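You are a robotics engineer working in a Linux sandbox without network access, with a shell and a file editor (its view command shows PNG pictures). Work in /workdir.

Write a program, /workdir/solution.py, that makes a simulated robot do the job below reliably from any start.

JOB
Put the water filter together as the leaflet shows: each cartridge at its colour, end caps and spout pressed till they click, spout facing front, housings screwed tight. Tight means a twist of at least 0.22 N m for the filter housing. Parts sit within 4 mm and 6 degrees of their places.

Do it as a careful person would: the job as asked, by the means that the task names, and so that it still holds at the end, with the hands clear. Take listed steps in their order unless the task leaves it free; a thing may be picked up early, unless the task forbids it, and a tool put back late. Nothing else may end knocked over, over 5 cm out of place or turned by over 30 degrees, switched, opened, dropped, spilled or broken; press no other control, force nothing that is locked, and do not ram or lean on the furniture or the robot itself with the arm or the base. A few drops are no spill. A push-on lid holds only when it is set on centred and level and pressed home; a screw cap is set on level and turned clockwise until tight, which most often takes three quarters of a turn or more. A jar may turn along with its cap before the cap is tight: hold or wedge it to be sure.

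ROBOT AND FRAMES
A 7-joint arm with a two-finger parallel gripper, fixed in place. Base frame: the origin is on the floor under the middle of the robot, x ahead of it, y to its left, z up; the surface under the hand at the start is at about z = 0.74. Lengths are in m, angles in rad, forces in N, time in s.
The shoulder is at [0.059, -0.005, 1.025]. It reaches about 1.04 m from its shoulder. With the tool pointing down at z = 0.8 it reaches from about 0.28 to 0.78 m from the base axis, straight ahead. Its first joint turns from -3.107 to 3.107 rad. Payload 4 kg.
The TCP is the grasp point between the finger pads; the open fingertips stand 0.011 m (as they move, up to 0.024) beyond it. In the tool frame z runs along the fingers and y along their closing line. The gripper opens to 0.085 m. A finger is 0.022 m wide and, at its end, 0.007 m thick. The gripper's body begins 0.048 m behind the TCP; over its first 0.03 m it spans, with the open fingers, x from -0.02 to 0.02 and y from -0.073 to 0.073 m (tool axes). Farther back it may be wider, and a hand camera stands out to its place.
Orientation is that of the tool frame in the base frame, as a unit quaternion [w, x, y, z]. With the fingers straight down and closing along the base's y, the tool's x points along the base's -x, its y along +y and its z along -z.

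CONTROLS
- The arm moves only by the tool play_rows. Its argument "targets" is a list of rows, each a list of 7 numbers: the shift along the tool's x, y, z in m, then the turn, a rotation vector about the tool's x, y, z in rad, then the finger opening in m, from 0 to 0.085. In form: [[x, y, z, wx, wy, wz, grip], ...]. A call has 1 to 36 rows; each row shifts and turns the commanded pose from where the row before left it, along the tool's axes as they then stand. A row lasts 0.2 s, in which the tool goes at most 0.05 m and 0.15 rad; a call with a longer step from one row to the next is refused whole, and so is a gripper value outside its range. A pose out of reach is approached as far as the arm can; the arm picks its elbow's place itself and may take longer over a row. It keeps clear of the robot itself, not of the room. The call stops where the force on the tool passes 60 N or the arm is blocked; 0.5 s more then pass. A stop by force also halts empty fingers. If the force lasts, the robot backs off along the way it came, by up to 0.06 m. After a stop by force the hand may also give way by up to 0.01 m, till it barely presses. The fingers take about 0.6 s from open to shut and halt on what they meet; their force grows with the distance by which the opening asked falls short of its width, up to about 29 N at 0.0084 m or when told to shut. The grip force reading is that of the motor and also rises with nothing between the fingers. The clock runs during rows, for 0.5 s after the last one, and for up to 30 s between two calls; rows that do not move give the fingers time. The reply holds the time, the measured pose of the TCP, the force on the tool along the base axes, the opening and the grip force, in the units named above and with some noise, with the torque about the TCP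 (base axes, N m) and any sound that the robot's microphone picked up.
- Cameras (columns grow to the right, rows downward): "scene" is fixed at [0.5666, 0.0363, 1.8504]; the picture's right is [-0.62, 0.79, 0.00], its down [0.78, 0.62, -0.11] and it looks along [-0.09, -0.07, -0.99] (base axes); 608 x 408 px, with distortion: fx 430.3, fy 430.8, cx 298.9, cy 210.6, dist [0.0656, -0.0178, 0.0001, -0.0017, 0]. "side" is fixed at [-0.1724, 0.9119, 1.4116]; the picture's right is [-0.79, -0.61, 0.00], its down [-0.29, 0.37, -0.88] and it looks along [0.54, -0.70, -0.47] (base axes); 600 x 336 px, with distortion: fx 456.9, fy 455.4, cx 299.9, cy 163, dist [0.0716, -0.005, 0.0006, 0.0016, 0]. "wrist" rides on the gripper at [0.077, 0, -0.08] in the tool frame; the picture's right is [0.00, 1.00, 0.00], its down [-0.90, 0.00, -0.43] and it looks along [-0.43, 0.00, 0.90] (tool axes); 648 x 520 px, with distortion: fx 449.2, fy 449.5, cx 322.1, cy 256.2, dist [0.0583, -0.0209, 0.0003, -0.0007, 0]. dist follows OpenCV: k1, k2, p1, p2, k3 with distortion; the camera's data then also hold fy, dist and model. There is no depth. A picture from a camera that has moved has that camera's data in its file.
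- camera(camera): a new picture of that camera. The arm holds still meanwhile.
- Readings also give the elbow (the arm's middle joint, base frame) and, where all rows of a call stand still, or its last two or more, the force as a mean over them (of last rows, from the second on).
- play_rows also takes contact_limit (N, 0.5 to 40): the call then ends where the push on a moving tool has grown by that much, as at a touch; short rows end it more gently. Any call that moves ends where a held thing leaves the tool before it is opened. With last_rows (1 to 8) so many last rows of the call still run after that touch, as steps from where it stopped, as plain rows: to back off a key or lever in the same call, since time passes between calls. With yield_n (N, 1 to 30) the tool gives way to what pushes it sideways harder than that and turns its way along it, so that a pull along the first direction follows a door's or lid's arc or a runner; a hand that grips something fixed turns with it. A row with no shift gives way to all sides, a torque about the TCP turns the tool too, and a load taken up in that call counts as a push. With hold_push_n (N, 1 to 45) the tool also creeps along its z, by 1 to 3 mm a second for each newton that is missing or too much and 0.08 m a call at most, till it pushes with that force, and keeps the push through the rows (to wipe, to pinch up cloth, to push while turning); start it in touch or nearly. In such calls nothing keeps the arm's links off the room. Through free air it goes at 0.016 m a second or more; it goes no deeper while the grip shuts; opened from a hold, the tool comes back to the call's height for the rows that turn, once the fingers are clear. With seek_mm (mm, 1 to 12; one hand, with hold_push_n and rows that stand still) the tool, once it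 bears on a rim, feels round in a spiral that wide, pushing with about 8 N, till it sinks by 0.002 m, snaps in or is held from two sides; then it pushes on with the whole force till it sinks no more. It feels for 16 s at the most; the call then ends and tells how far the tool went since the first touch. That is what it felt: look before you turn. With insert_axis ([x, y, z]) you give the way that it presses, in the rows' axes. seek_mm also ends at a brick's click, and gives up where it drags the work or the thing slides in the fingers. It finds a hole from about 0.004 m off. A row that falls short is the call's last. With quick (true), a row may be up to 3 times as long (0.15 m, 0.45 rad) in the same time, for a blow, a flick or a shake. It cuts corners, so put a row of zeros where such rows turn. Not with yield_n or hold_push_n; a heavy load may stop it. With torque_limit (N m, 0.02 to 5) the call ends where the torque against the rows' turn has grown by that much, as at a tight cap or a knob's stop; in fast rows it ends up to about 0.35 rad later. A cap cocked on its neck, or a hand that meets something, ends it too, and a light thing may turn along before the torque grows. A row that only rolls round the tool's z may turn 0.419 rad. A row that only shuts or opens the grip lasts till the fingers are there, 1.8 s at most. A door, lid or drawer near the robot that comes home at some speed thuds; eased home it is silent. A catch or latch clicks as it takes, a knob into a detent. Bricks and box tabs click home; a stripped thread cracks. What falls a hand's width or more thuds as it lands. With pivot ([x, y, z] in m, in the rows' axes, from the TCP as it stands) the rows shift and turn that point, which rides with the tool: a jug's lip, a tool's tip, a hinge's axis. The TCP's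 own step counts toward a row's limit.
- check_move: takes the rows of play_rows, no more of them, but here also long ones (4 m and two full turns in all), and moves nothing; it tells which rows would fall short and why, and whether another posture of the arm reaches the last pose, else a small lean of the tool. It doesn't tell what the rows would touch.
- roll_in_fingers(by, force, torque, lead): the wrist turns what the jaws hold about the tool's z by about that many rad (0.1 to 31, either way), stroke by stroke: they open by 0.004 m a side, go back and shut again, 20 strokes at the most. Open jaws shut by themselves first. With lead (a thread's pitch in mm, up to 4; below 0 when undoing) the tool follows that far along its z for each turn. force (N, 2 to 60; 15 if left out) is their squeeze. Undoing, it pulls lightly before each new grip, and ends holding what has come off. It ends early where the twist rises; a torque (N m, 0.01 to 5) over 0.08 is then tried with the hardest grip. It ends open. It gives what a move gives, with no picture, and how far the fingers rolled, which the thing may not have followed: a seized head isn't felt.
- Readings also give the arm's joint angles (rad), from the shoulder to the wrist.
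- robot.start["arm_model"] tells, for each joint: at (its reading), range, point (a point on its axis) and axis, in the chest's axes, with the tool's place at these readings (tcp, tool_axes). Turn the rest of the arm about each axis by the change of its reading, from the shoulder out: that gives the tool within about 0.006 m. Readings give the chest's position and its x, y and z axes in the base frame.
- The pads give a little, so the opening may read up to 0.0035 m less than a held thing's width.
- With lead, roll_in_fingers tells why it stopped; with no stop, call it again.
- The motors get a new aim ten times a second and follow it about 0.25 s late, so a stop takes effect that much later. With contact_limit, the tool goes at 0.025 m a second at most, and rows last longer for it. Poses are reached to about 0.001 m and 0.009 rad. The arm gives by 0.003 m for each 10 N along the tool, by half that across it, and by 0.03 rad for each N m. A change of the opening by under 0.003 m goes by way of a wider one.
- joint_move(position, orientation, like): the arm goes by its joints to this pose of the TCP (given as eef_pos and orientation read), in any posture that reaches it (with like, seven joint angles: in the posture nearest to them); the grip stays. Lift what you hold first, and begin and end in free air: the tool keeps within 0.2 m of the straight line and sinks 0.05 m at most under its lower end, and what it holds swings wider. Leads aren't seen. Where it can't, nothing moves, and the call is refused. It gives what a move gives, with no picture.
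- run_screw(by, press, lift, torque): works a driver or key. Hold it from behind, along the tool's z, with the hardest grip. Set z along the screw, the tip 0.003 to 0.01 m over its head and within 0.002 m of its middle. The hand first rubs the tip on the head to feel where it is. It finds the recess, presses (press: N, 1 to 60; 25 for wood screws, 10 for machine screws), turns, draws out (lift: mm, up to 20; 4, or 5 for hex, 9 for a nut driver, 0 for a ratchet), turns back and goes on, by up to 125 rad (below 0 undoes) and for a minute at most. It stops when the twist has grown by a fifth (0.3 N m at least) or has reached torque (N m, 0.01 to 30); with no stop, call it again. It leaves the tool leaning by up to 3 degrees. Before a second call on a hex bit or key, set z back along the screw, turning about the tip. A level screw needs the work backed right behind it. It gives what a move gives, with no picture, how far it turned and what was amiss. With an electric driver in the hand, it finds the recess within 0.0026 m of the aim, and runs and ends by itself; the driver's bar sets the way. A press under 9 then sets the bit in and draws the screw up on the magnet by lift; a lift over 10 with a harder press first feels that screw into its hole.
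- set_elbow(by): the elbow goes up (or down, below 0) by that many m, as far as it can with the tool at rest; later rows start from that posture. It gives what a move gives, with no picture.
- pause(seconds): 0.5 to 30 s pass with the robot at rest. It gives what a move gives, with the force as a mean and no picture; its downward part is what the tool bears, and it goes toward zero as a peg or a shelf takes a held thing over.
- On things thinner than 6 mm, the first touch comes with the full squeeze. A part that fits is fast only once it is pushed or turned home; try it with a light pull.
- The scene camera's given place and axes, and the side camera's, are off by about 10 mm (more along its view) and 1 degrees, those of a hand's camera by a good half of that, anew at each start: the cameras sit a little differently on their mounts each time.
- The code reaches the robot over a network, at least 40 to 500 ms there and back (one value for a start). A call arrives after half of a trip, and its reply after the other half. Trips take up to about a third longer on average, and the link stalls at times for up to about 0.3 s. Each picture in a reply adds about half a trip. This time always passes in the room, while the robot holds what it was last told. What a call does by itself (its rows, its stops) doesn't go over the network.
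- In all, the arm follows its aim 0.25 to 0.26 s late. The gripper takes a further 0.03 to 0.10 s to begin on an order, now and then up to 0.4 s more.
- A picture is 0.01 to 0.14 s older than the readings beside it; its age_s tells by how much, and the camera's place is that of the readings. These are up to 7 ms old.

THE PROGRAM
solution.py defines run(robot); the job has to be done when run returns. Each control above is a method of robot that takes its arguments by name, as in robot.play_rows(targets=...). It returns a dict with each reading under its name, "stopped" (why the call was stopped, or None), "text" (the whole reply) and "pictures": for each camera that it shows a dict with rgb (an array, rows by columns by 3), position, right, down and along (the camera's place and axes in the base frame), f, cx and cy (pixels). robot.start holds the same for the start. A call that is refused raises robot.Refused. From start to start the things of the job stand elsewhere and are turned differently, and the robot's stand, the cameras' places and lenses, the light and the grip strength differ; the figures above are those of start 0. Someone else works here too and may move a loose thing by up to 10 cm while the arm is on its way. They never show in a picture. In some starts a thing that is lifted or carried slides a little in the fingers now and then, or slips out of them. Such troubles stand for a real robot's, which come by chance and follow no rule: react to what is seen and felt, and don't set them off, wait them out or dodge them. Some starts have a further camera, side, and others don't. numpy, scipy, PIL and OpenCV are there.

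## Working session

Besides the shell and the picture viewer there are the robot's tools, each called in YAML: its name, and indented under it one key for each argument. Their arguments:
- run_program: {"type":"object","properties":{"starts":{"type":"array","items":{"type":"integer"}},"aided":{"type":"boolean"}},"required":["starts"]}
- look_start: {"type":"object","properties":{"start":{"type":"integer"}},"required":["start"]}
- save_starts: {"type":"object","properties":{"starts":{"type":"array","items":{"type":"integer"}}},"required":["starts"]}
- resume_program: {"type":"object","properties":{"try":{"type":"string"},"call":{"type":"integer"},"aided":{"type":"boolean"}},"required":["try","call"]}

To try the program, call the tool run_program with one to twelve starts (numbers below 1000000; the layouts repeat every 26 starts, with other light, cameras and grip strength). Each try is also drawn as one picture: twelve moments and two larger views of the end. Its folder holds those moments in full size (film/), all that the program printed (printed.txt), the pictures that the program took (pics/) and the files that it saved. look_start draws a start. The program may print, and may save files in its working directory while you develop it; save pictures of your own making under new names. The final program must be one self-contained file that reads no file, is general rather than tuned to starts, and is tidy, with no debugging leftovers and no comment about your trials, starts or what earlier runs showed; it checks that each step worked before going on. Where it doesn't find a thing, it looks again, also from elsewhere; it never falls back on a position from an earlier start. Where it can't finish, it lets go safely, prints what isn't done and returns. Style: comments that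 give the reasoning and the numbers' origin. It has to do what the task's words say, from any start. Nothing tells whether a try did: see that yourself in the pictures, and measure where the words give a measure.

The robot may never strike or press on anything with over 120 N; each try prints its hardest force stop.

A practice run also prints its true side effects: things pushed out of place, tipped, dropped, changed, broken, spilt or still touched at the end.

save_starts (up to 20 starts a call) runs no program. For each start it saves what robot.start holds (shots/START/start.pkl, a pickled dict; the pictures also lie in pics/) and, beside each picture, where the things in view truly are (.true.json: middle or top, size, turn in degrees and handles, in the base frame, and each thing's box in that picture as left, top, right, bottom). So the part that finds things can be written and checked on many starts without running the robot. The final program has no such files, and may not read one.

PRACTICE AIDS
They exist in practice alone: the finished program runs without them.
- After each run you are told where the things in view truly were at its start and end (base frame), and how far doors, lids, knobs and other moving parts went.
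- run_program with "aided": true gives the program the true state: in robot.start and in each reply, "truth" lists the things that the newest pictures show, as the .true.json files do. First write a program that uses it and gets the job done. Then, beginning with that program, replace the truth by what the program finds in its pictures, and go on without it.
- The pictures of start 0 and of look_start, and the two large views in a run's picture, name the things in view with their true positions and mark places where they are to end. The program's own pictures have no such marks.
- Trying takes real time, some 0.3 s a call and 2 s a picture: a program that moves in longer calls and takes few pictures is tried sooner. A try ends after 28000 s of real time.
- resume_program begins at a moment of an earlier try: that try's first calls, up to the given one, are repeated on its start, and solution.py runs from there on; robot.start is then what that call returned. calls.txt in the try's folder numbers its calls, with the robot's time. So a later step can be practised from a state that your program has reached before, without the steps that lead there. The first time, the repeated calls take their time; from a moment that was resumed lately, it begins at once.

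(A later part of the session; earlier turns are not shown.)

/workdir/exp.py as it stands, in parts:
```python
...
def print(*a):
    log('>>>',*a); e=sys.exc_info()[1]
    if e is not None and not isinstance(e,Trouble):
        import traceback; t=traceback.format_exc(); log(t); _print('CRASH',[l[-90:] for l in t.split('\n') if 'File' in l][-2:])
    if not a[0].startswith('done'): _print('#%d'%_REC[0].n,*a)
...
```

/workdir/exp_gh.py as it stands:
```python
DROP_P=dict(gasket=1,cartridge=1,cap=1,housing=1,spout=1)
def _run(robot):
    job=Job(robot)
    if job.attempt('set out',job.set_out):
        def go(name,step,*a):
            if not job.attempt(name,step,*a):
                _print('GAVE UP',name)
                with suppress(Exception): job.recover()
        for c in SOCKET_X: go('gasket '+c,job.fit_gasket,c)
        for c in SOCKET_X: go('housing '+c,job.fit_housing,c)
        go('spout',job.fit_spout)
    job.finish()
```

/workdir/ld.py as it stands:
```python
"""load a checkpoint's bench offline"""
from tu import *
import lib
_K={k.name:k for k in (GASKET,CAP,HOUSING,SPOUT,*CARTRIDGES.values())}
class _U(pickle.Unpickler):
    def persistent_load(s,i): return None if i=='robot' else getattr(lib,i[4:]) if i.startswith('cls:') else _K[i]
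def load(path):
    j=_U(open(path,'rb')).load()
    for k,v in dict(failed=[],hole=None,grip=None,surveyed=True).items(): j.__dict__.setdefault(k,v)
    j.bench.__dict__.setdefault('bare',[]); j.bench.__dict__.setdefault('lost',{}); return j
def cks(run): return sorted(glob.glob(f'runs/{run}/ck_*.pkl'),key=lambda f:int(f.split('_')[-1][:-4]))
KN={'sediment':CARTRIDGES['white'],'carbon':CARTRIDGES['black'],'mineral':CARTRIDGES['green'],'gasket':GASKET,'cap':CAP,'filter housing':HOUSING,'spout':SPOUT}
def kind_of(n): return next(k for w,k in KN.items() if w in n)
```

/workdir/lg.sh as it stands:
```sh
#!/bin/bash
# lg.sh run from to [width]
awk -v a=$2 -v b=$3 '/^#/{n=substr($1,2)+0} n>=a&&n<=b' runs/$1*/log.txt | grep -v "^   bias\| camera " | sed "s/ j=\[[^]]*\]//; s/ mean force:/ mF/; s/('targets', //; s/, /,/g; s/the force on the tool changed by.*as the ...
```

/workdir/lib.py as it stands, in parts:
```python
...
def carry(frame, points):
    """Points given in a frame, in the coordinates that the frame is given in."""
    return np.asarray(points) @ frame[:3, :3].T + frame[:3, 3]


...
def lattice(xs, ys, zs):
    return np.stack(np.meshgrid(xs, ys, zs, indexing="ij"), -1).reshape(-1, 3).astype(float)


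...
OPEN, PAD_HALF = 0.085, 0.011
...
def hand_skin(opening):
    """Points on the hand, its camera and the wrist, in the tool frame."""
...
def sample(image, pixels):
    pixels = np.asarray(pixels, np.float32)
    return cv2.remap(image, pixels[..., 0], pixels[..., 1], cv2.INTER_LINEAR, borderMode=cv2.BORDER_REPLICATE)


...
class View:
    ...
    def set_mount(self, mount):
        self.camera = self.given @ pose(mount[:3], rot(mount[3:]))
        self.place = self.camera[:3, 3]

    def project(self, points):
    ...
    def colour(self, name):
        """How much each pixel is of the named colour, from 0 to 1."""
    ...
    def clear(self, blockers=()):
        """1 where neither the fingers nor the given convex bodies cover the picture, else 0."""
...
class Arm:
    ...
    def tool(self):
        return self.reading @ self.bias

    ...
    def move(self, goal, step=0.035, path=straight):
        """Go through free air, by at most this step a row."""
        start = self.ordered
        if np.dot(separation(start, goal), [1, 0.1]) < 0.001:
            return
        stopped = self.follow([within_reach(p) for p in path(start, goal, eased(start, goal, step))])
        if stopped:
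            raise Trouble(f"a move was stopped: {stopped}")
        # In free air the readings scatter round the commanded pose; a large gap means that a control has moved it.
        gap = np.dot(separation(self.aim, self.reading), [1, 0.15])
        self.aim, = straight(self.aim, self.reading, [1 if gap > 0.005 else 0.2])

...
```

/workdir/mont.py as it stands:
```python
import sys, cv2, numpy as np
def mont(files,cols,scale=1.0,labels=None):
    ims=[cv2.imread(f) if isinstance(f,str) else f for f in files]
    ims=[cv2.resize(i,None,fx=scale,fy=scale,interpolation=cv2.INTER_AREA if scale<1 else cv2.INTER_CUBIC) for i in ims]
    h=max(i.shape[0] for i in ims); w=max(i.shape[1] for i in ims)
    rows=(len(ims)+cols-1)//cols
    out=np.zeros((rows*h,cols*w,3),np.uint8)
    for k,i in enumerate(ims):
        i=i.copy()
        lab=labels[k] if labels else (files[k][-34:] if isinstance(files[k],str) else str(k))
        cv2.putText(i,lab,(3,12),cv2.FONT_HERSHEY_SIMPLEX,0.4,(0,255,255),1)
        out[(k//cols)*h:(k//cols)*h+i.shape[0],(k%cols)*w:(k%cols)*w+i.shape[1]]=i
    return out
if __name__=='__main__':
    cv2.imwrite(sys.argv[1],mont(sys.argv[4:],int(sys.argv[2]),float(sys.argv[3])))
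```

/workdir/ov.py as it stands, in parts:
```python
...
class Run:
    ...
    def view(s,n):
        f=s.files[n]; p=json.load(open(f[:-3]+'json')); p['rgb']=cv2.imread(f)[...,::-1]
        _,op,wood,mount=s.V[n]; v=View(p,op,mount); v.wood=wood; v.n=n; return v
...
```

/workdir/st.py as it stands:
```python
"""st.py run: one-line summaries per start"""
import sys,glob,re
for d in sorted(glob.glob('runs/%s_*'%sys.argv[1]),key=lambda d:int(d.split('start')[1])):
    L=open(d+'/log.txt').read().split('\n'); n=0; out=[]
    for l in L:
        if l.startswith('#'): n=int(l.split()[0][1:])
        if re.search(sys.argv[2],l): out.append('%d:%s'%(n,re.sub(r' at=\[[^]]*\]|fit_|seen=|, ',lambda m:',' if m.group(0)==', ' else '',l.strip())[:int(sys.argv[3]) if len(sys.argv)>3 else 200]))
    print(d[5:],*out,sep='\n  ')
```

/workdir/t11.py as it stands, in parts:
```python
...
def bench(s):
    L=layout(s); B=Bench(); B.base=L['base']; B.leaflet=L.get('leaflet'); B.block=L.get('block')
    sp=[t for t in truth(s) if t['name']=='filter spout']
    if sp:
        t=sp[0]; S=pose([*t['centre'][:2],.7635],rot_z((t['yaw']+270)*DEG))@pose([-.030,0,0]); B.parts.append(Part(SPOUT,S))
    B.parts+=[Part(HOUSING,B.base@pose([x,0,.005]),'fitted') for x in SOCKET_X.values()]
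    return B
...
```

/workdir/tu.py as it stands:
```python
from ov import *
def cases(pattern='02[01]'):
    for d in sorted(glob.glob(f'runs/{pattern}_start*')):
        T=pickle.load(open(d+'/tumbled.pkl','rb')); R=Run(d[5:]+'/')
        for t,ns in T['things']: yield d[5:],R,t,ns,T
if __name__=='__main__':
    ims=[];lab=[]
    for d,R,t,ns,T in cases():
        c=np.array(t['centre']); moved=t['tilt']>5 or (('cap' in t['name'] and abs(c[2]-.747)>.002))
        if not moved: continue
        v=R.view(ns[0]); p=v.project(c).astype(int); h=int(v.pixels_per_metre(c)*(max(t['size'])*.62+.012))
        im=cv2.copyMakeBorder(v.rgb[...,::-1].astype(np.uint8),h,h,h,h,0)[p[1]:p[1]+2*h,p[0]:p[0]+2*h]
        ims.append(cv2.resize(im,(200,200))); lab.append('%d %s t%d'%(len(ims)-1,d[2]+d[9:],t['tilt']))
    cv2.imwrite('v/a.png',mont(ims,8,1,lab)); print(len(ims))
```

```bash
cd /workdir; python3 st.py 026 '>>>|identify|choose_grip' 170 | sed 's/a move was stopped: //; s/ near \[[^]]*\]//; s/ ([0-9.]*s)//; s/; the commanded.*//; s/stopped in row [0-9]*: //; s/identify [a-z ]*: /ID /; s/choose_grip [a-z ]* loose \[[^]]*\]/CG/; s/ grip=\[[^]]*\]//; s/ loose//;s/\.[0-9]//g' | cut -c1-100 | awk '/^026/{printf "\n\n%s\n",$0;next}{printf "%s |",$0}' | sed 's/  */ /g'
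```

```text
026_start5
 25:>>> done: set out | 25:CG L0 tilt=0 w=58 | 43:>>> gasket white: INJECTED drop | 64:ID gasket [418,241,758] L0 | 64:CG L0 tilt=0 w=58 | 93:>>> done: gasket white | 93:CG L0 tilt=0 w=58 | 113:>>> gasket black: INJECTED drop | 134:ID gasket [496,26,780] L21 | 134:CG L21 tilt=15 w=58 | 164:ID gasket [650,103,742] L0 | 164:CG L0 tilt=0 w=58 | 258:>>> gasket black: the gasket did not go in | 279:ID gasket [404,-492,742] L0 | 295:CG L0 tilt=0 w=58 | 325:>>> done: gasket black | 325:CG L0 tilt=0 w=58 | 341:>>> gasket green: INJECTED drop | 367:ID gasket [483,-341,742] L0 | 367:CG L0 tilt=15 w=58 | 384:>>> gasket green: the fingers closed to 4 mm on the gasket | 411:ID gasket [500,-361,742] L0 | 411:CG L0 tilt=0 w=58 | 438:>>> done: gasket green | 438:CG L0 tilt=0 w=54 | 452:>>> housing white: the held thing left the tool | 473:ID housing [429,-189,794] L0 | 473:CG L0 tilt=0 w=54 | 484:>>> housing white: INJECTED drop | 505:ID housing [428,-189,794] L0 | 505:CG L0 tilt=0 w=54 | 535:>>> done: housing white | 535:CG L0 tilt=0 w=54 | 550:>>> housing black: INJECTED drop | 571:ID housing [421,-305,794] L0 | 571:CG L0 tilt=0 w=54 | 607:>>> done: housing black | 607:CG L0 tilt=5 w=54 | 621:>>> housing green: INJECTED drop | 642:ID housing [689,-317,768] L90 | 642:CG L90 tilt=125 w=53 | 672:ID housing [418,-427,768] L90 | 672:CG L90 tilt=55 w=53 | 702:ID housing [311,-360,794] L0 | 702:CG L0 tilt=0 w=54 | 734:>>> done: housing green | 734:CG L2 tilt=10 w=9 | 751:>>> spout: INJECTED drop | 795:ID spout [504,-118,756] L78 | 795:CG L78 tilt=95 w=20 | 828:ID spout [395,-284,748] L92 | 828:CG L92 tilt=65 w=20 | 982:>>> spout: the spout did not go in | 1135:>>> spout: the hand can't set the spout down as it holds it |

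026_start9
 25:>>> done: set out | 25:CG L0 tilt=0 w=58 | 42:>>> gasket white: INJECTED drop | 67:ID gasket [540,247,761] L0 | 67:CG L0 tilt=0 w=58 | 97:>>> done: gasket white | 97:CG L0 tilt=0 w=58 | 117:>>> gasket black: INJECTED drop | 140:ID gasket [509,318,758] L0 | 140:CG L0 tilt=0 w=58 | 166:>>> done: gasket black | 166:CG L0 tilt=0 w=58 | 182:>>> gasket green: INJECTED drop | 203:ID gasket [649,10,764] L55 | 203:CG L55 tilt=15 w=58 | 237:ID gasket [586,-191,742] L0 | 237:CG L0 tilt=0 w=58 | 262:>>> done: gasket green | 262:CG L0 tilt=0 w=54 | 278:>>> housing white: INJECTED drop | 301:ID housing [505,-359,768] L90 | 310:ID housing [592,-380,794] L0 | 310:CG L90 tilt=65 w=54 | 340:ID housing [566,-236,768] L90 | 340:CG L90 tilt=55 w=53 | 370:ID housing [452,-276,794] L0 | 370:CG L0 tilt=0 w=54 | 400:>>> done: housing white | 400:CG L0 tilt=0 w=54 | 415:>>> housing black: INJECTED drop | 436:ID housing [560,-426,767] L90 | 436:CG L90 tilt=135 w=53 | 439:>>> housing black: the housing is not where it was | 460:ID housing [560,-426,767] L90 | 460:CG L90 tilt=135 w=53 | 463:>>> housing black: the housing is not where it was | 484:ID housing [560,-426,768] L90 | 484:CG L90 tilt=135 w=53 | 487:>>> housing green: the housing is not where it was | 508:ID housing [560,-426,768] L90 | 508:CG L90 tilt=135 w=53 | 511:>>> housing green: the housing is not where it was | 532:ID housing [560,-426,768] L90 | 532:CG L90 tilt=135 w=53 | 535:>>> housing green: the housing is not where it was | 556:ID housing [560,-426,768] L90 | 556:CG L2 tilt=25 w=9 | 572:>>> spout: INJECTED drop | 613:ID spout [630,-300,748] L92 | 613:CG L92 tilt=85 w=20 | 647:ID spout [568,-238,748] L92 | 647:CG L92 tilt=55 w=20 | 676:CG L5 tilt=20 w=9 | 693:>>> done: spout |

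026_start10
 23:>>> done: set out | 23:CG L0 tilt=0 w=58 | 35:>>> gasket white: INJECTED drop | 59:ID gasket [525,236,782] L25 | 59:CG L25 tilt=5 w=58 | 95:ID gasket [381,-459,742] L0 | 95:CG L0 tilt=0 w=58 | 110:>>> gasket white: the held thing left the tool | 134:ID gasket [589,-46,742] L0 | 134:CG L0 tilt=20 w=58 | 162:>>> done: gasket white | 162:CG L0 tilt=0 w=58 | 178:>>> gasket black: INJECTED drop | 204:ID gasket [499,344,751] L18 | 204:CG L18 tilt=5 w=58 | 234:ID gasket [313,361,742] L0 | 234:CG L0 tilt=0 w=58 | 256:>>> done: gasket black | 256:CG L0 tilt=5 w=58 | 275:>>> gasket green: INJECTED drop | 300:ID gasket [500,557,758] L0 | 300:CG L0 tilt=5 w=58 | 322:>>> done: gasket green | 322:CG L0 tilt=0 w=54 | 337:>>> housing white: INJECTED drop | 358:ID housing [468,-21,768] L90 | 358:CG L90 tilt=45 w=54 | 391:ID housing [381,-459,795] L0 | 391:CG L0 tilt=0 w=54 | 426:>>> done: housing white | 426:CG L0 tilt=0 w=54 | 441:>>> housing black: INJECTED drop | 474:ID False | 486:ID housing [365,-532,767] L90 | 486:CG L90 tilt=65 w=53 | 487:>>> housing black: the force on the tool passed its limit at 70 N (the readings are from after | 500:CG L90 tilt=65 w=53 | 501:>>> housing black: the arm was blocked | 515:CG L90 tilt=65 w=53 | 516:>>> housing green: the arm was blocked (forearm on something outside) | 528:CG L90 tilt=65 w=53 | 529:>>> housing green: the arm was blocked (forearm on something outside) | 542:CG L90 tilt=65 w=53 | 543:>>> housing green: the arm was blocked (forearm on something outside) | 557:CG L1 tilt=0 w=9 | 573:>>> spout: INJECTED drop | 614:ID spout [484,-267,748] L92 | 614:CG L92 tilt=55 w=9 | 653:>>> spout: the spout did not go in | 683:>>> spout: the hand can't set the spout down as it holds it | 733:>>> on leaving: the spout did not go in |

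026_start15
 25:>>> done: set out | 25:CG L0 tilt=0 w=58 | 36:>>> gasket white: INJECTED drop | 62:ID gasket [483,402,758] L0 | 62:CG L0 tilt=0 w=58 | 76:>>> gasket white: the held thing left the tool | 100:ID gasket [507,359,749] L13 | 100:CG L13 tilt=15 w=58 | 135:ID gasket [419,-428,742] L0 | 135:CG L0 tilt=0 w=58 | 149:>>> gasket white: the held thing left the tool | 177:ID gasket [538,-324,742] L0 | 177:CG L0 tilt=0 w=58 | 193:>>> gasket black: INJECTED drop | 218:ID gasket [536,-325,742] L0 | 218:CG L0 tilt=0 w=58 | 251:>>> done: gasket black | 251:CG L0 tilt=5 w=58 | 271:>>> gasket green: INJECTED drop | 295:ID gasket [546,258,787] L0 | 295:CG L0 tilt=0 w=58 | 324:>>> done: gasket green | 324:CG L0 tilt=0 w=54 | 340:>>> housing white: INJECTED drop | 361:ID False | 370:ID False | 381:ID False | 390:ID False | 423:ID False | 423:CG L0 tilt=5 w=54 | 488:>>> housing white: the housing did not go in | 509:ID housing [419,-428,794] L0 | 532:ID False | 543:ID False | 577:ID False | 577:CG L0 tilt=0 w=54 | 643:>>> housing white: the housing did not go in | 663:ID housing [453,-394,794] L0 | 685:ID False | 697:ID False | 733:ID False | 733:CG L0 tilt=0 w=54 | 748:>>> housing black: INJECTED drop | 769:ID housing [464,-379,794] L0 | 781:ID False | 817:ID False | 817:CG L0 tilt=0 w=54 | 854:>>> done: housing black | 854:CG L0 tilt=0 w=54 | 869:>>> housing green: INJECTED drop | 890:ID housing [619,-146,794] L0 | 899:ID housing fitted [543,36,836] L0 | 899:CG L0 tilt=0 w=54 | 912:>>> housing green: the held thing left the tool | 934:ID housing [646,-90,767] L90 | 934:CG L90 tilt=55 w=53 | 947:>>> housing green: the held thing left the tool | 968:ID housing [675,-162,768] L90 | 968:CG L2 tilt=5 w=9 | 982:>>> spout: INJECTED drop | 1025:ID spout [550,-300,759] L105 | 1025:CG L105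 tilt=55 w=9 | 1126:>>> spout: the spout did not go in | 1313:>>> spout: the spout did not go in | 1488:>>> on leaving: the spout did not go in |

026_start20
 25:>>> done: set out | 25:CG L0 tilt=0 w=58 | 37:>>> gasket white: INJECTED drop | 58:ID gasket [439,10,766] L61 | 58:CG L61 tilt=25 w=58 | 87:ID gasket [402,491,742] L0 | 87:CG L0 tilt=0 w=58 | 113:>>> done: gasket white | 113:CG L0 tilt=0 w=58 | 129:>>> gasket black: INJECTED drop | 150:ID gasket [460,289,758] L0 | 150:CG L0 tilt=5 w=58 | 172:>>> done: gasket black | 172:CG L0 tilt=0 w=58 | 188:>>> gasket green: INJECTED drop | 212:ID gasket [445,452,742] L0 | 212:CG L0 tilt=0 w=58 | 237:>>> done: gasket green | 237:CG L0 tilt=0 w=54 | 253:>>> housing white: INJECTED drop | 276:ID housing [483,-357,794] L0 | 276:CG L0 tilt=0 w=54 | 312:>>> done: housing white | 312:CG L0 tilt=0 w=54 | 342:>>> done: housing black | 342:CG L0 tilt=5 w=54 | 354:>>> housing green: INJECTED drop | 375:ID housing [653,-312,794] L0 | 375:CG L0 tilt=5 w=54 | 408:>>> done: housing green | 408:CG L1 tilt=10 w=9 | 425:>>> spout: INJECTED drop | 464:ID False | 473:ID False | 482:ID spout [510,-537,759] L94 | 482:CG L94 tilt=75 w=9 | 515:ID spout [463,-319,748] L92 | 515:CG L92 tilt=55 w=20 | 538:>>> spout: the hand can't set the spout down as it holds it | 552:>>> spout: the hand can't set the spout down as it holds it | 568:>>> on leaving: the hand can't set the spout down as it holds it |
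```

```bash
cd /workdir && grep -A1 "^#48[3-9] \|^#501 \|^#516 " runs/026_start10/log.txt | grep "^#" | grep -v camera | cut -c1-330; grep "choose_grip housing loose .36" runs/026_start10/log.txt | head -1; ls runs/026_start10/film | head -20
```

```text
#483 849.1  move<travel<look_at 8 p=[331.2, -580.4, 1018.3] F=[-4.4, 17.3, -2.8] M=[-1.95, -0.51, 0.44] w=85.3/0 j=[-1.3, 0.8, -0.3, 0.8, 0.2, 1.4, 0.1] stops so far: 1
#484 850.1  move<travel<look_at 2 p=[327.4, -575.4, 1023.1] F=[-5.1, 37.3, -16.1] M=[-2.96, 0.04, 1.34] w=85.3/0 j=[-1.2, 0.8, -0.3, 0.8, 0.2, 1.5, 0.1] stops so far: 1
#485 850.8  hold_still<look<look 1 p=[327.0, -575.7, 1023.1] F=[-4.5, 36.7, -15.7] M=[-2.96, 0.02, 1.27] w=85.3/0 j=[-1.2, 0.8, -0.3, 0.8, 0.2, 1.5, 0.1] mean force: [-5.46, 37.65, -16.42] | stops so far: 1
#487 855.9  move<travel<take 15 p=[332.4, -554.2, 1038.0] F=[-13.1, 36.8, -23.6] M=[-1.35, -0.27, 0.2] w=67.1/0 j=[-1.2, 1.0, -0.2, 0.4, 0.2, 1.9, -0.0] stops so far: 2, the hardest at 70 N | stopped in row 7: the force on the tool passed its limit at 70 N (the readings are from after the stop); the commanded pose is now the mea
#488 856.7  hold_still<set_fingers<stand_clear 1 p=[338.7, -554.0, 1047.8] F=[0.5, 3.5, 5.7] M=[-0.85, -0.2, 0.03] w=72.2/0 j=[-1.2, 1.0, -0.2, 0.2, 0.2, 2.0, -0.0] mean force: [-2.61, 7.26, 3.56] | stops so far: 2, the hardest at 70 N
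#489 857.6  move<stand_clear<recover 2 p=[335.8, -549.9, 1050.8] F=[-0.1, -0.3, -1.0] M=[0.04, 0.01, 0.02] w=72.2/0 j=[-1.1, 1.0, -0.1, 0.2, 0.0, 2.0, -0.0] stops so far: 2, the hardest at 70 N
#501 883.0  move<travel<take 36 p=[422.7, -494.1, 966.9] F=[0.4, 0.4, 0.5] M=[0.01, 0.02, -0.02] w=67.5/0 j=[-1.2, 1.1, -0.2, 0.5, -0.2, 1.8, -0.4] the forearm leant on something, up to 33 N | stops so far: 3, the hardest at 70 N | stopped in row 36: the arm was blocked; the commanded pose is now the measured one
#516 912.5  move<travel<take 36 p=[426.8, -479.3, 966.4] F=[0.7, 0.0, 0.0] M=[-0.01, -0.01, 0.02] w=67.4/0 j=[-1.1, 1.0, -0.0, 0.6, -0.3, 1.8, -0.4] the forearm leant on something, up to 59 N | hardest press of base, trunk or arm so far: 56 N | stops so far: 4, the hardest at 70 N | stopped in row 36: the arm was blocked (forear
   choose_grip housing loose [365.1, -532.7, 767.7] L90 grip=[-8.1, -2.2, 58.9] tilt=65 w=53 (0.0s)
00_0s.png
01_62s.png
02_109s.png
03_177s.png
04_267s.png
05_397s.png
06_516s.png
07_691s.png
08_826s.png
09_941s.png
10_1125s.png
11_1330s.png
```

View /workdir/runs/026_start10/film.png

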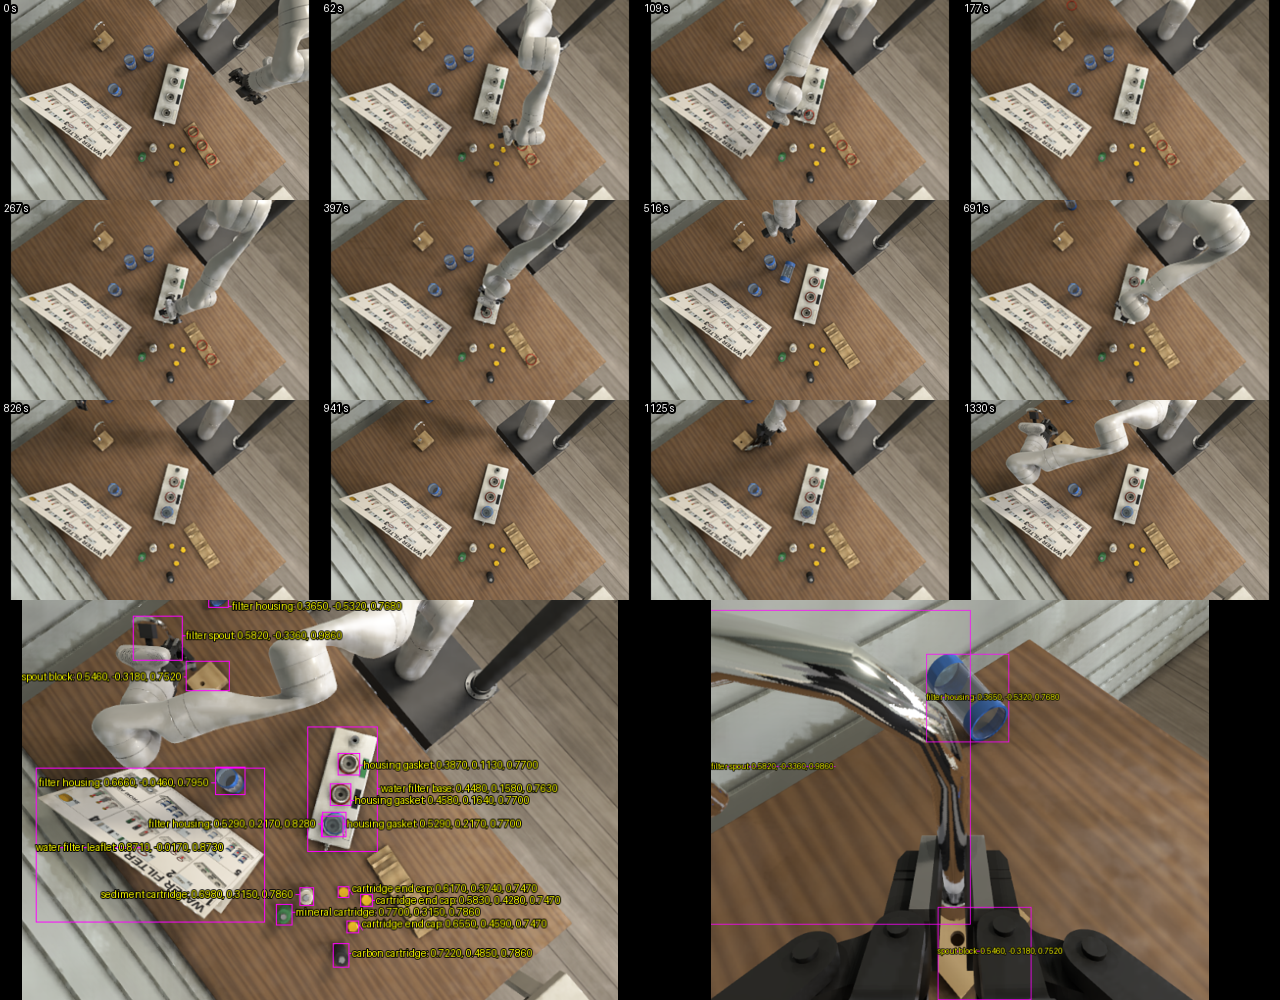

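```bash
cd /workdir && ls shots/0 shots/0/pics; python3 - <<'EOF'
import cv2,glob
from mont import mont
ims=[];lab=[]
for s in range(26):
    f=glob.glob(f'shots/{s}/pics/*side.png')
    if f: ims.append(cv2.resize(cv2.imread(f[0]),(400,224))); lab.append(str(s))
print(len(ims)); cv2.imwrite('v/a.png',mont(ims[:16],4,1,lab[:16]))
EOF
```

```text
shots/0:
pics
start.pkl

shots/0/pics:
000_scene.json
000_scene.png
000_scene.true.json
000_side.json
000_side.png
000_side.true.json
000_wrist.json
000_wrist.png
000_wrist.true.json
26
```

View /workdir/v/a.png

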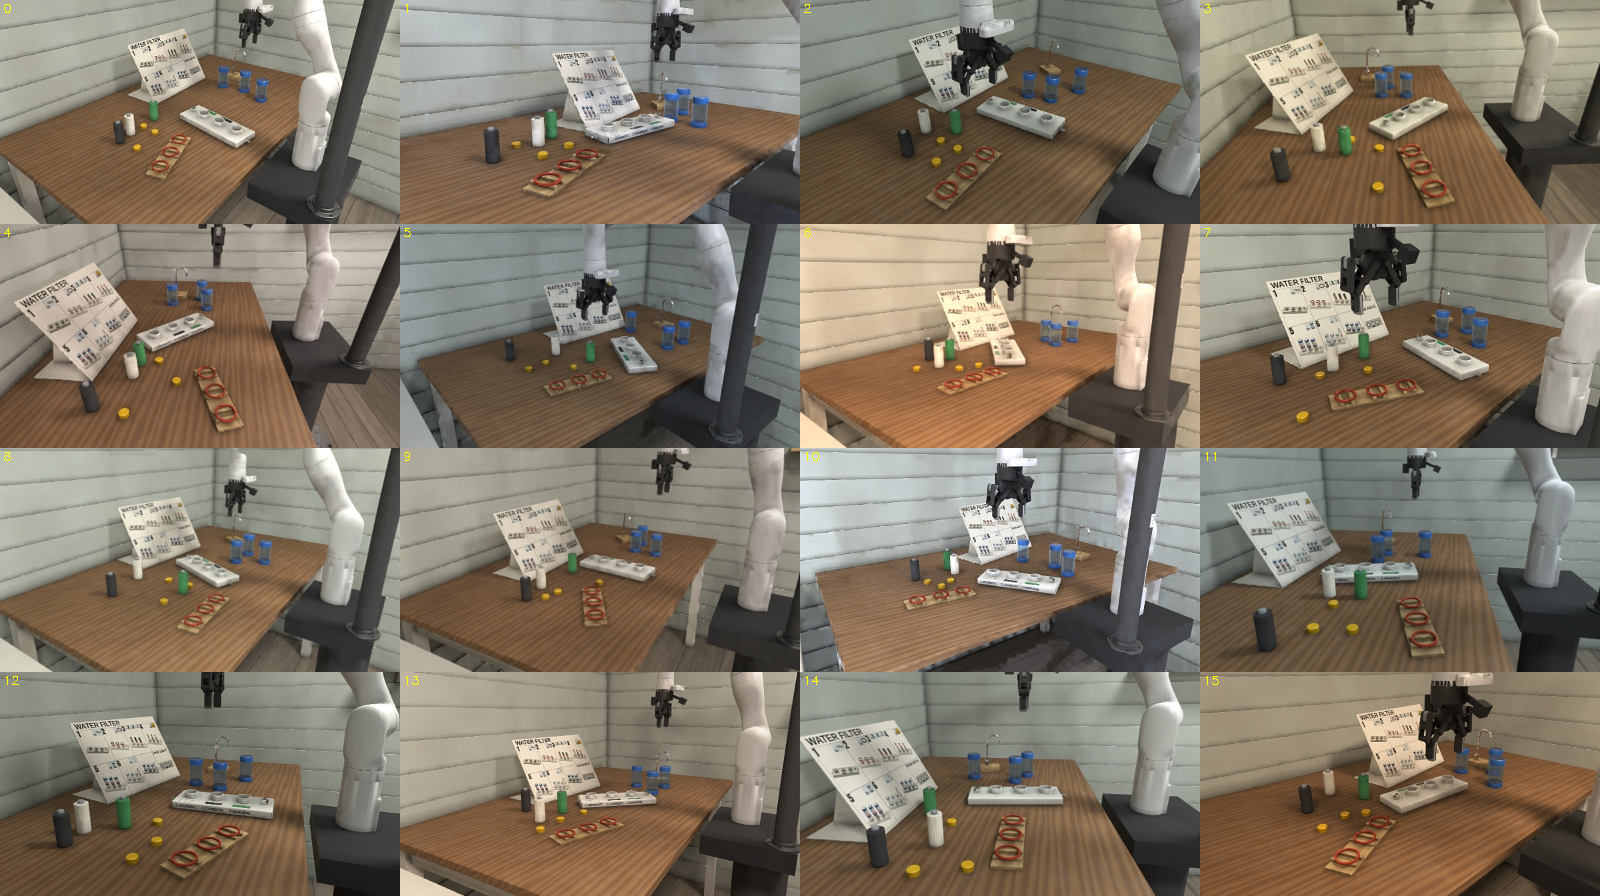

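```bash
cd /workdir && cat > t24.py <<'EOF'
from ld import *
ims=[];lab=[]
for d in ['026_start10','026_start15','026_start9','026_start5','025_start0','025_start7','024_start12','022_start1']:
    j=load(cks(d)[0]); R=Run(d+'/'); V=[R.view(n) for n in sorted(R.V)[:3]]
    for v in V: v.set_mount(j.arm.mount)
    xs=np.arange(1.3,0,-.005); ys=np.arange(1,-1,-.005); g=lattice(xs,ys,[j.bench.table]).reshape(len(xs),len(ys),3)
    S=[sample(v.clear(),v.project(g)) for v in V]; N=np.maximum(sum(S),1e-6)
    rgb=sum(s[...,None]*sample(v.rgb,v.project(g)) for s,v in zip(S,V))/N[...,None]; w=sum(s*sample(v.colour('wood'),v.project(g)) for s,v in zip(S,V))/N
    im=rgb[...,::-1].astype(np.uint8).copy(); wm=cv2.cvtColor((np.where(N>.5,w,.5)*255).astype(np.uint8),8)
    for k in (im,wm):
        for x in (.2,1.0): cv2.line(k,(0,int((1.3-x)/.005)),(400,int((1.3-x)/.005)),(0,255,0),1)
        for y in (-.7,.7): cv2.line(k,(int((1-y)/.005),0),(int((1-y)/.005),300),(0,255,0),1)
    ims+=[im,wm]; lab+=[d,'']
cv2.imwrite('v/a.png',mont(ims,4,1,lab))
EOF
python3 t24.py
```

```text
(no output)
```

View /workdir/v/a.png

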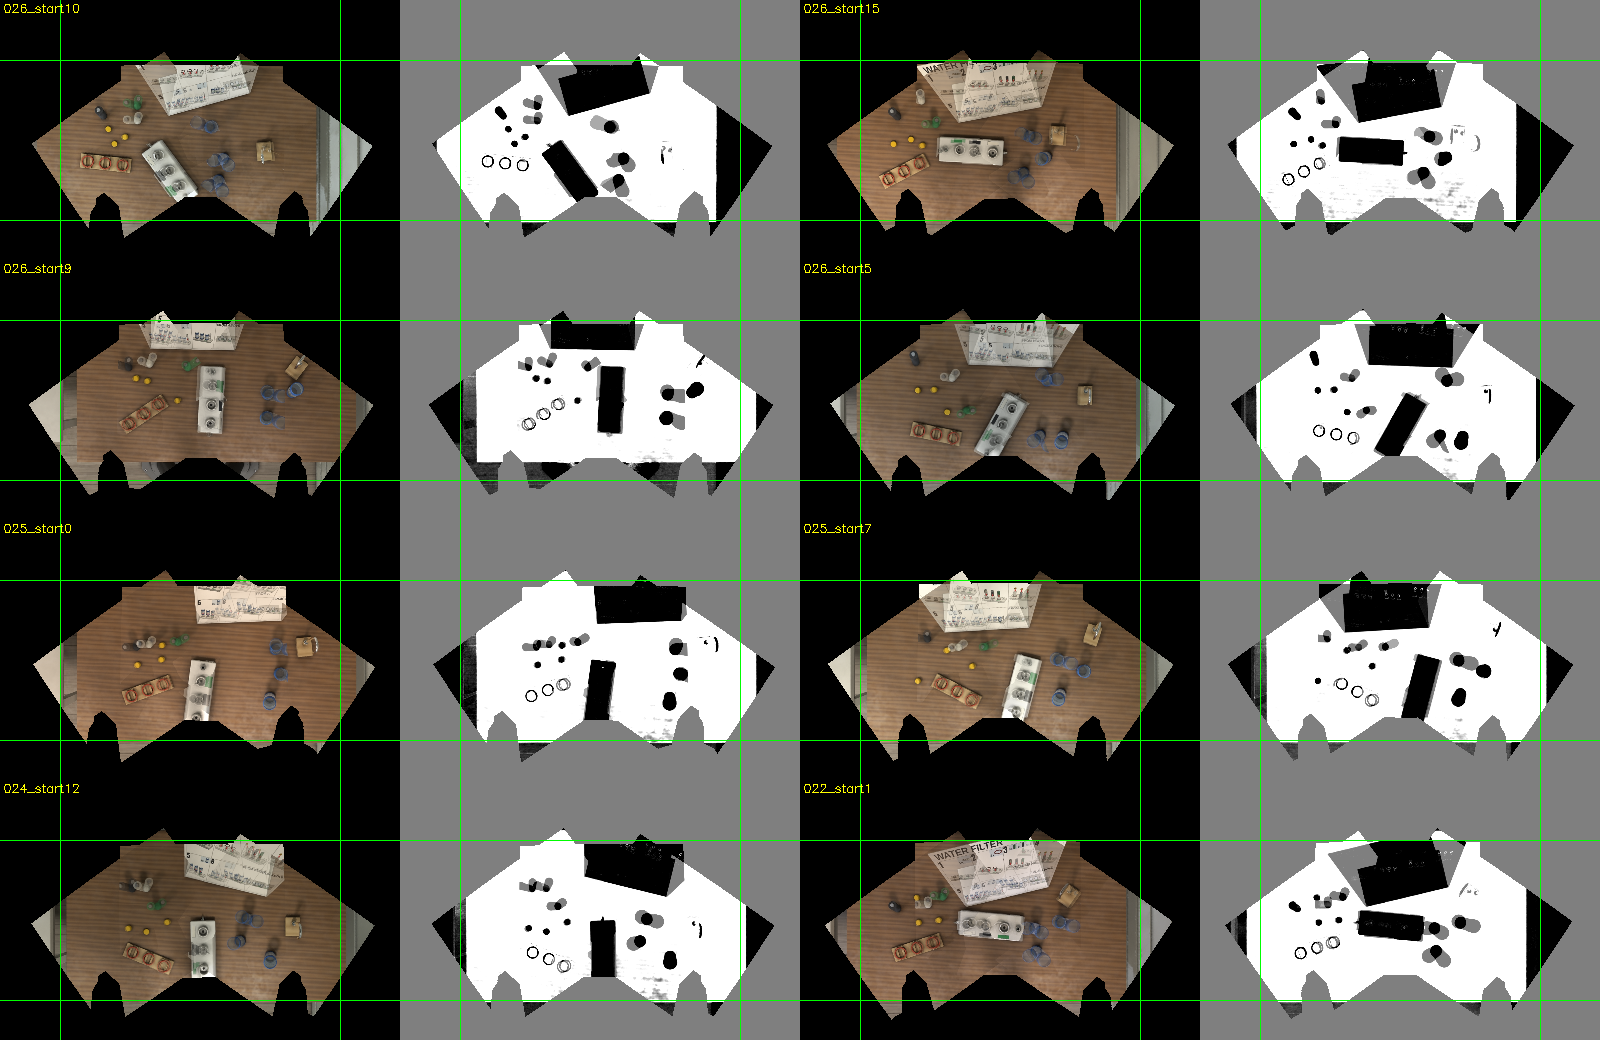

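```bash
cd /workdir && cat > t25.py <<'EOF'
from ld import *
R=Run('026_start10/'); v=R.view(486); P=carry(v.tool,hand_skin(OPEN)); k=P[:,1].argmin(); print('min y',P[k],hand_skin(OPEN)[k])
print(v.tool.round(3))
j=load(cks('026_start10')[0]); V=[R.view(n) for n in sorted(R.V)[:3]]
for v in V: v.set_mount(j.arm.mount)
ys=np.arange(-.5,-.7,-.003); g=lattice(np.arange(.4,.6,.01),ys,[j.bench.table]).reshape(-1,len(ys),3)
w=sample(V[1].colour('wood'),V[1].project(g)).mean(0); print('edge',ys[np.argmax(w<.5)])
EOF
python3 t25.py; grep "^#47[5-9] \|^#48[0-3] " runs/026_start10/log.txt | grep -v camera | cut -c1-200; python3 ov.py 026_start10 p480 p486 >/dev/null 2>&1 || grep "camera look" runs/026_start10/log.txt | awk '{printf "%s ",$1}' | grep -o "#4[78][0-9]" | tr '\n' ' '
```

```text
min y [ 0.338418   -0.67168782  1.17068733] [ 0.095  0.05  -0.14 ]
[[ 0.587 -0.809  0.028  0.327]
 [-0.806 -0.587 -0.073 -0.576]
 [ 0.075  0.02  -0.997  1.023]
 [ 0.     0.     0.     1.   ]]
edge -0.5810000000000001
#475 840.3  move<travel<look_at 11 p=[511.8, -461.6, 1016.5] F=[0.0, -0.1, -0.3] M=[-0.03, 0.01, 0.02] w=85.3/0 j=[-1.0, 0.9, -0.5, 0.7, 0.4, 1.6, -0.3] stops so far: 1
#476 841.2  hold_still<look<look 1 p=[511.7, -461.6, 1016.2] F=[0.7, 0.4, 0.2] M=[-0.04, -0.01, 0.01] w=85.3/0 j=[-1.0, 0.9, -0.5, 0.7, 0.4, 1.6, -0.3] mean force: [-0.18, 0.02, -0.05] | stops so far:
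#478 843.5  move<travel<look_at 8 p=[371.4, -452.6, 1012.7] F=[0.2, 0.4, 0.0] M=[-0.01, -0.08, -0.02] w=85.3/0 j=[-1.4, 0.3, -0.6, 1.8, 0.4, 0.6, -0.4] stops so far: 1
#479 844.9 set_elbow raise_elbow<travel<look_at [('by', 0.2)] p=[371.8, -452.6, 1012.9] F=[1.2, -1.3, -1.0] M=[0.02, 0.0, -0.01] w=85.3/0 j=[-1.2, 0.3, -0.4, 1.8, 0.2, 0.6, -0.2] out of reach, approac
#480 845.8  move<travel<look_at 2 p=[371.3, -453.6, 1013.9] F=[-0.6, 0.2, 0.4] M=[0.01, 0.0, 0.03] w=85.3/0 j=[-1.3, 0.3, -0.4, 1.8, 0.2, 0.6, -0.2] stops so far: 1
#481 846.6  hold_still<look<look 1 p=[371.3, -453.6, 1014.0] F=[0.8, -0.3, -0.3] M=[0.01, 0.01, 0.02] w=85.3/0 j=[-1.3, 0.3, -0.4, 1.8, 0.2, 0.6, -0.2] mean force: [-0.03, -0.01, -0.01] | stops so far
#483 849.1  move<travel<look_at 8 p=[331.2, -580.4, 1018.3] F=[-4.4, 17.3, -2.8] M=[-1.95, -0.51, 0.44] w=85.3/0 j=[-1.3, 0.8, -0.3, 0.8, 0.2, 1.4, 0.1] stops so far: 1
#471 #474 #477 #482 #486 
```

```bash
cd /workdir && grep -B1 -A6 "^#439 " runs/026_start9/log.txt | grep "fit \|>>>" | cut -c1-200;  echo; ./lg.sh 026_start15 340 362 200 | grep "TRUTH\|sight\|identify" | cut -c1-250; grep -m4 "^TRUTH" runs/026_start15/log.txt | tail -1 >/dev/null; awk '/^#34[0-9] /{f=1} f&&/^TRUTH/{print;exit}' runs/026_start15/log.txt | grep -o "('filter housing[^)]*)"; awk '/^#340 /{f=1} f&&/identify/{print} /^#424 /{exit}' runs/026_start15/log.txt
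```

```text
   fit 125 fit_in_place<refit blue q=0.42 seen=0.75 at=[579.8, -379.5, 767.9] d=[-1.6, -4.2, 0.0] r=[0.0, 0.0, 0.0] 
>>> housing black: the housing is not where it was

TRUTH [('water filter base',[0.549,0.136,0.763],0,87.0),('housing gasket',[0.409,0.553,0.758],0,-63.0),('sediment cartridge',[0.796,0.393,0.786],0,162.0),('housing gasket',[0.552,0.212,0.77],0,-116.0)
   sightings housing [[539.3,36.9,822.8],[511.3,68.9,767.8],[543.3,12.9,767.8],[543.3,36.9,759.8]] (0.4s)
   identify housing near [539.3,36.9,822.8]: False (3.0s)
('filter housing', [0.544, 0.036, 0.837], 0, -60.0)
('filter housing', [0.516, -0.229, 0.795], 0, -87.0)
('filter housing', [0.619, -0.146, 0.795], 0, -83.0)
   identify housing near [539.3, 36.9, 822.8]: False (3.0s)
   identify housing near [511.3, 68.9, 767.8]: False (2.5s)
   identify housing near [543.3, 12.9, 767.8]: False (2.9s)
   identify housing near [543.3, 36.9, 759.8]: False (2.4s)
   identify housing near [544.0, 38.0, 822.8]: False (4.4s)
```

```bash
cd /workdir && python3 ov.py 026_start9 125 && cp v/a.png v/b.png; ./lg.sh 026_start5 164 215 170 | grep -v "hold_still<look\|^STOCK" | sed 's/ M=\[[^]]*\]//; s/fit_//g' | cut -c1-170 | head -60
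```

```text
   identify gasket near [650.9,104.2,750.4]: gasket loose [650.9,103.5,742.7] L0 (1.0s)
   choose_grip gasket loose [451.6,405.4,758.4] L0 grip=[0.0,0.0,14.3] tilt=0 w=58 (0.1s)
#165 300.1  move<travel<take 22 p=[451.7,404.7,834.2] F=[0.5,0.5,0.2] w=78.4/0  OFF [-0.7,-0.0,-1.0]
   fit 56 in_place<refit red q=0.86 seen=1.00 at=[451.1,404.7,755.7] d=[-0.5,-0.7,0.0] r=[0.0,0.0,0.0] 
   fit 57 in_place<refit yellow q=0.00 seen=0.00 at=[542.1,266.9,739.7] d=[0.0,0.0,0.0] r=[0.0,0.0,0.0] 
   fit 58 in_place<refit yellow q=0.00 seen=0.00 at=[649.2,411.8,739.7] d=[0.0,0.0,0.0] r=[0.0,0.0,0.0] 
#168 303.0  move<travel<take 3 p=[451.9,404.7,789.4] F=[0.5,0.0,0.0] w=78.4/0  OFF [0.3,0.3,-0.8]
   fit 59 in_place<refit red q=0.99 seen=1.00 at=[451.1,404.9,755.7] d=[0.0,0.3,0.0] r=[0.0,0.0,0.0] 
   fit 60 in_place<refit yellow q=0.00 seen=0.00 at=[542.1,266.9,739.7] d=[0.0,0.0,0.0] r=[0.0,0.0,0.0] 
   fit 61 in_place<refit yellow q=0.00 seen=0.00 at=[649.2,411.8,739.7] d=[0.0,0.0,0.0] r=[0.0,0.0,0.0] 
#171 306.6  feel<take<pick [7),('contact_limit',4)] p=[450.8,403.9,770.1] F=[0.3,-0.3,0.4] w=78.4/0  OFF [-0.8,-0.4,-0.1]
#172 307.8  hold_still<set_fingers<grasp 1 p=[451.3,404.4,770.6] F=[-0.8,-0.3,-0.1] w=63.2/0 mF [-0.06,0.17,-0.09] OFF [-0.3,0.1,0.4]
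#173 309.4  hold_still<set_fingers<grasp 1 p=[451.5,404.4,770.9] F=[0.3,0.3,0.9] w=56.8/29 mF [0.1,0.07,0.23] OFF [-0.1,0.1,0.7]
   fit 62 held<grasp red q=0.99 seen=0.74 at=[451.0,405.0,756.5] d=[0.2,-0.2,0.8] r=[-2.09,0.41,0.0] 
#176 312.7  move<pick<_pk 5 p=[451.2,404.3,790.6] F=[0.1,-0.4,-0.3] w=56.8/29  OFF [-0.4,-0.0,0.4]
#177 315.0  move<travel<line_up 6 p=[451.9,404.1,895.4] F=[-0.2,0.9,-0.1] w=56.8/29  OFF [0.4,-0.2,0.1]
#178 319.6  move<travel<line_up 19 p=[490.5,-11.6,896.2] F=[0.0,1.0,0.0] w=56.8/29  OFF [0.4,-0.1,0.9]
#179 321.2  move<travel<line_up 4 p=[489.7,-12.1,841.2] F=[0.1,0.5,0.4] w=56.8/28  OFF [-0.4,-0.6,0.2]
   check_hold gasket True held=[-0.8,-0.1,9.4] L1.3 (0.6s)
   fit 63 base<check_base grey q=0.99 seen=0.60 at=[489.2,-11.7,767.7] d=[-0.3,-0.2,0.0] r=[0.0,0.0,0.0] 
#182 324.8  move<travel<line_up 3 p=[490.6,-11.4,867.6] F=[-0.8,-0.1,-0.5] w=56.8/28  OFF [0.6,0.2,1.0]
#183 326.0  move<travel<line_up 2 p=[490.8,-11.9,867.5] F=[-0.1,-0.3,0.3] w=56.8/28  OFF [-0.1,-0.1,0.9]
#184 327.4  move<travel<line_up 3 p=[490.9,-11.8,836.4] F=[0.4,-0.5,-0.1] w=56.8/28  OFF [0.0,0.0,-0.2]
   check_hold gasket False held=[-0.8,-0.1,9.4] L0.4 (0.3s)
   fit 64 base<check_base grey q=0.99 seen=0.57 at=[489.2,-11.5,767.7] d=[-0.3,0.1,0.0] r=[0.0,0.0,0.03] 
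#187 332.5  feel<lower<gasket [13),('contact_limit',3)] p=[491.4,-12.7,798.7] F=[0.6,-0.8,0.0] w=56.8/29  OFF [0.6,-0.5,-0.7]
#188 334.1  feel<lower<gasket [6),('contact_limit',3)] p=[491.3,-12.7,792.5] F=[-0.1,0.5,0.0] w=56.8/29 stopped in row 4: TOUCH OFF [0.5,-0.5,0.1]
#189 335.6  feel<lower<gasket [4),('contact_limit',3)] p=[491.4,-12.8,788.6] F=[0.3,0.1,0.4] w=56.8/29 stopped in row 3: TOUCH OFF [0.6,-0.6,0.0]
#190 336.8  feel<lower<gasket [3),('contact_limit',3)] p=[491.3,-12.8,788.6] F=[-0.4,0.2,0.1] w=56.8/29 stopped in row 2: TOUCH OFF [0.5,-0.6,0.0]
#191 338.4  move<lower<gasket 4 p=[491.6,-12.8,803.5] F=[-0.2,0.0,0.1] w=56.8/28  OFF [0.8,-0.6,0.1]
   check_hold gasket False held=[-0.8,-0.1,9.4] L0.4 (0.4s)
#194 341.3  feel<lower<gasket [2),('contact_limit',3)] p=[491.1,-12.0,799.5] F=[-0.3,0.5,-0.2] w=56.8/28  OFF [0.9,-0.6,0.1]
#195 343.2  feel<lower<gasket [6),('contact_limit',3)] p=[491.0,-11.4,788.6] F=[-0.3,0.0,0.7] w=56.8/28 stopped in row 6: TOUCH OFF [0.8,-0.0,-0.0]
#196 344.4  feel<lower<gasket [3),('contact_limit',3)] p=[491.1,-11.4,788.6] F=[-0.7,-0.6,0.8] w=56.8/28 stopped in row 2: TOUCH OFF [0.9,-0.0,-0.0]
#197 345.7  feel<lower<gasket [3),('contact_limit',3)] p=[491.2,-11.5,788.6] F=[-0.3,-0.5,-0.2] w=56.8/29 stopped in row 2: TOUCH OFF [1.0,-0.1,-0.0]
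#198 347.2  move<lower<gasket 4 p=[492.1,-11.5,803.5] F=[0.0,0.8,-0.4] w=56.8/29  OFF [1.9,-0.1,0.1]
   check_hold gasket False held=[-0.8,-0.1,9.4] L0.4 (0.5s)
#201 350.3  feel<lower<gasket [2),('contact_limit',3)] p=[489.4,-12.8,799.4] F=[-0.3,0.0,0.1] w=56.8/29  OFF [0.2,-0.5,-0.0]
#202 352.2  feel<lower<gasket [6),('contact_limit',3)] p=[490.3,-11.7,789.0] F=[-0.1,0.2,0.4] w=56.8/28 stopped in row 6: TOUCH OFF [1.1,0.6,-0.0]
#203 353.4  feel<lower<gasket [3),('contact_limit',3)] p=[490.3,-11.7,789.0] F=[-0.1,-0.6,0.6] w=56.8/29 stopped in row 2: TOUCH OFF [1.1,0.6,-0.0]
#204 354.6  feel<lower<gasket [3),('contact_limit',3)] p=[490.4,-11.7,789.0] F=[-0.8,-0.1,1.2] w=56.8/28 stopped in row 2: TOUCH OFF [1.2,0.6,-0.0]
#205 356.2  move<lower<gasket 4 p=[490.1,-12.2,803.1] F=[0.1,0.0,-0.6] w=56.8/28  OFF [0.9,0.1,-0.3]
   check_hold gasket False held=[-0.8,-0.1,9.4] L0.4 (0.3s)
#208 359.1  feel<lower<gasket [2),('contact_limit',3)] p=[489.3,-12.7,799.1] F=[-0.2,0.2,-0.4] w=56.8/28  OFF [0.8,-0.1,-0.2]
#209 360.9  feel<lower<gasket [6),('contact_limit',3)] p=[490.1,-12.5,788.8] F=[0.1,0.6,1.4] w=56.8/28 stopped in row 5: TOUCH OFF [1.6,0.1,0.1]
#210 362.1  feel<lower<gasket [3),('contact_limit',3)] p=[490.1,-12.2,788.8] F=[0.7,-0.1,1.0] w=56.8/29 stopped in row 2: TOUCH OFF [1.6,0.4,0.1]
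#211 363.3  feel<lower<gasket [3),('contact_limit',3)] p=[490.1,-12.5,788.8] F=[-0.4,0.1,1.3] w=56.8/28 stopped in row 2: TOUCH OFF [1.6,0.1,0.1]
#212 364.9  move<lower<gasket 4 p=[489.7,-12.3,804.0] F=[0.6,-0.5,0.0] w=56.8/28  OFF [1.2,0.3,0.8]
   check_hold gasket False held=[-0.8,-0.1,9.4] L0.5 (0.3s)
#215 367.8  feel<lower<gasket [2),('contact_limit',3)] p=[492.5,-11.3,799.5] F=[0.0,1.1,0.3] w=56.8/28  OFF [1.1,0.7,-0.0]
```

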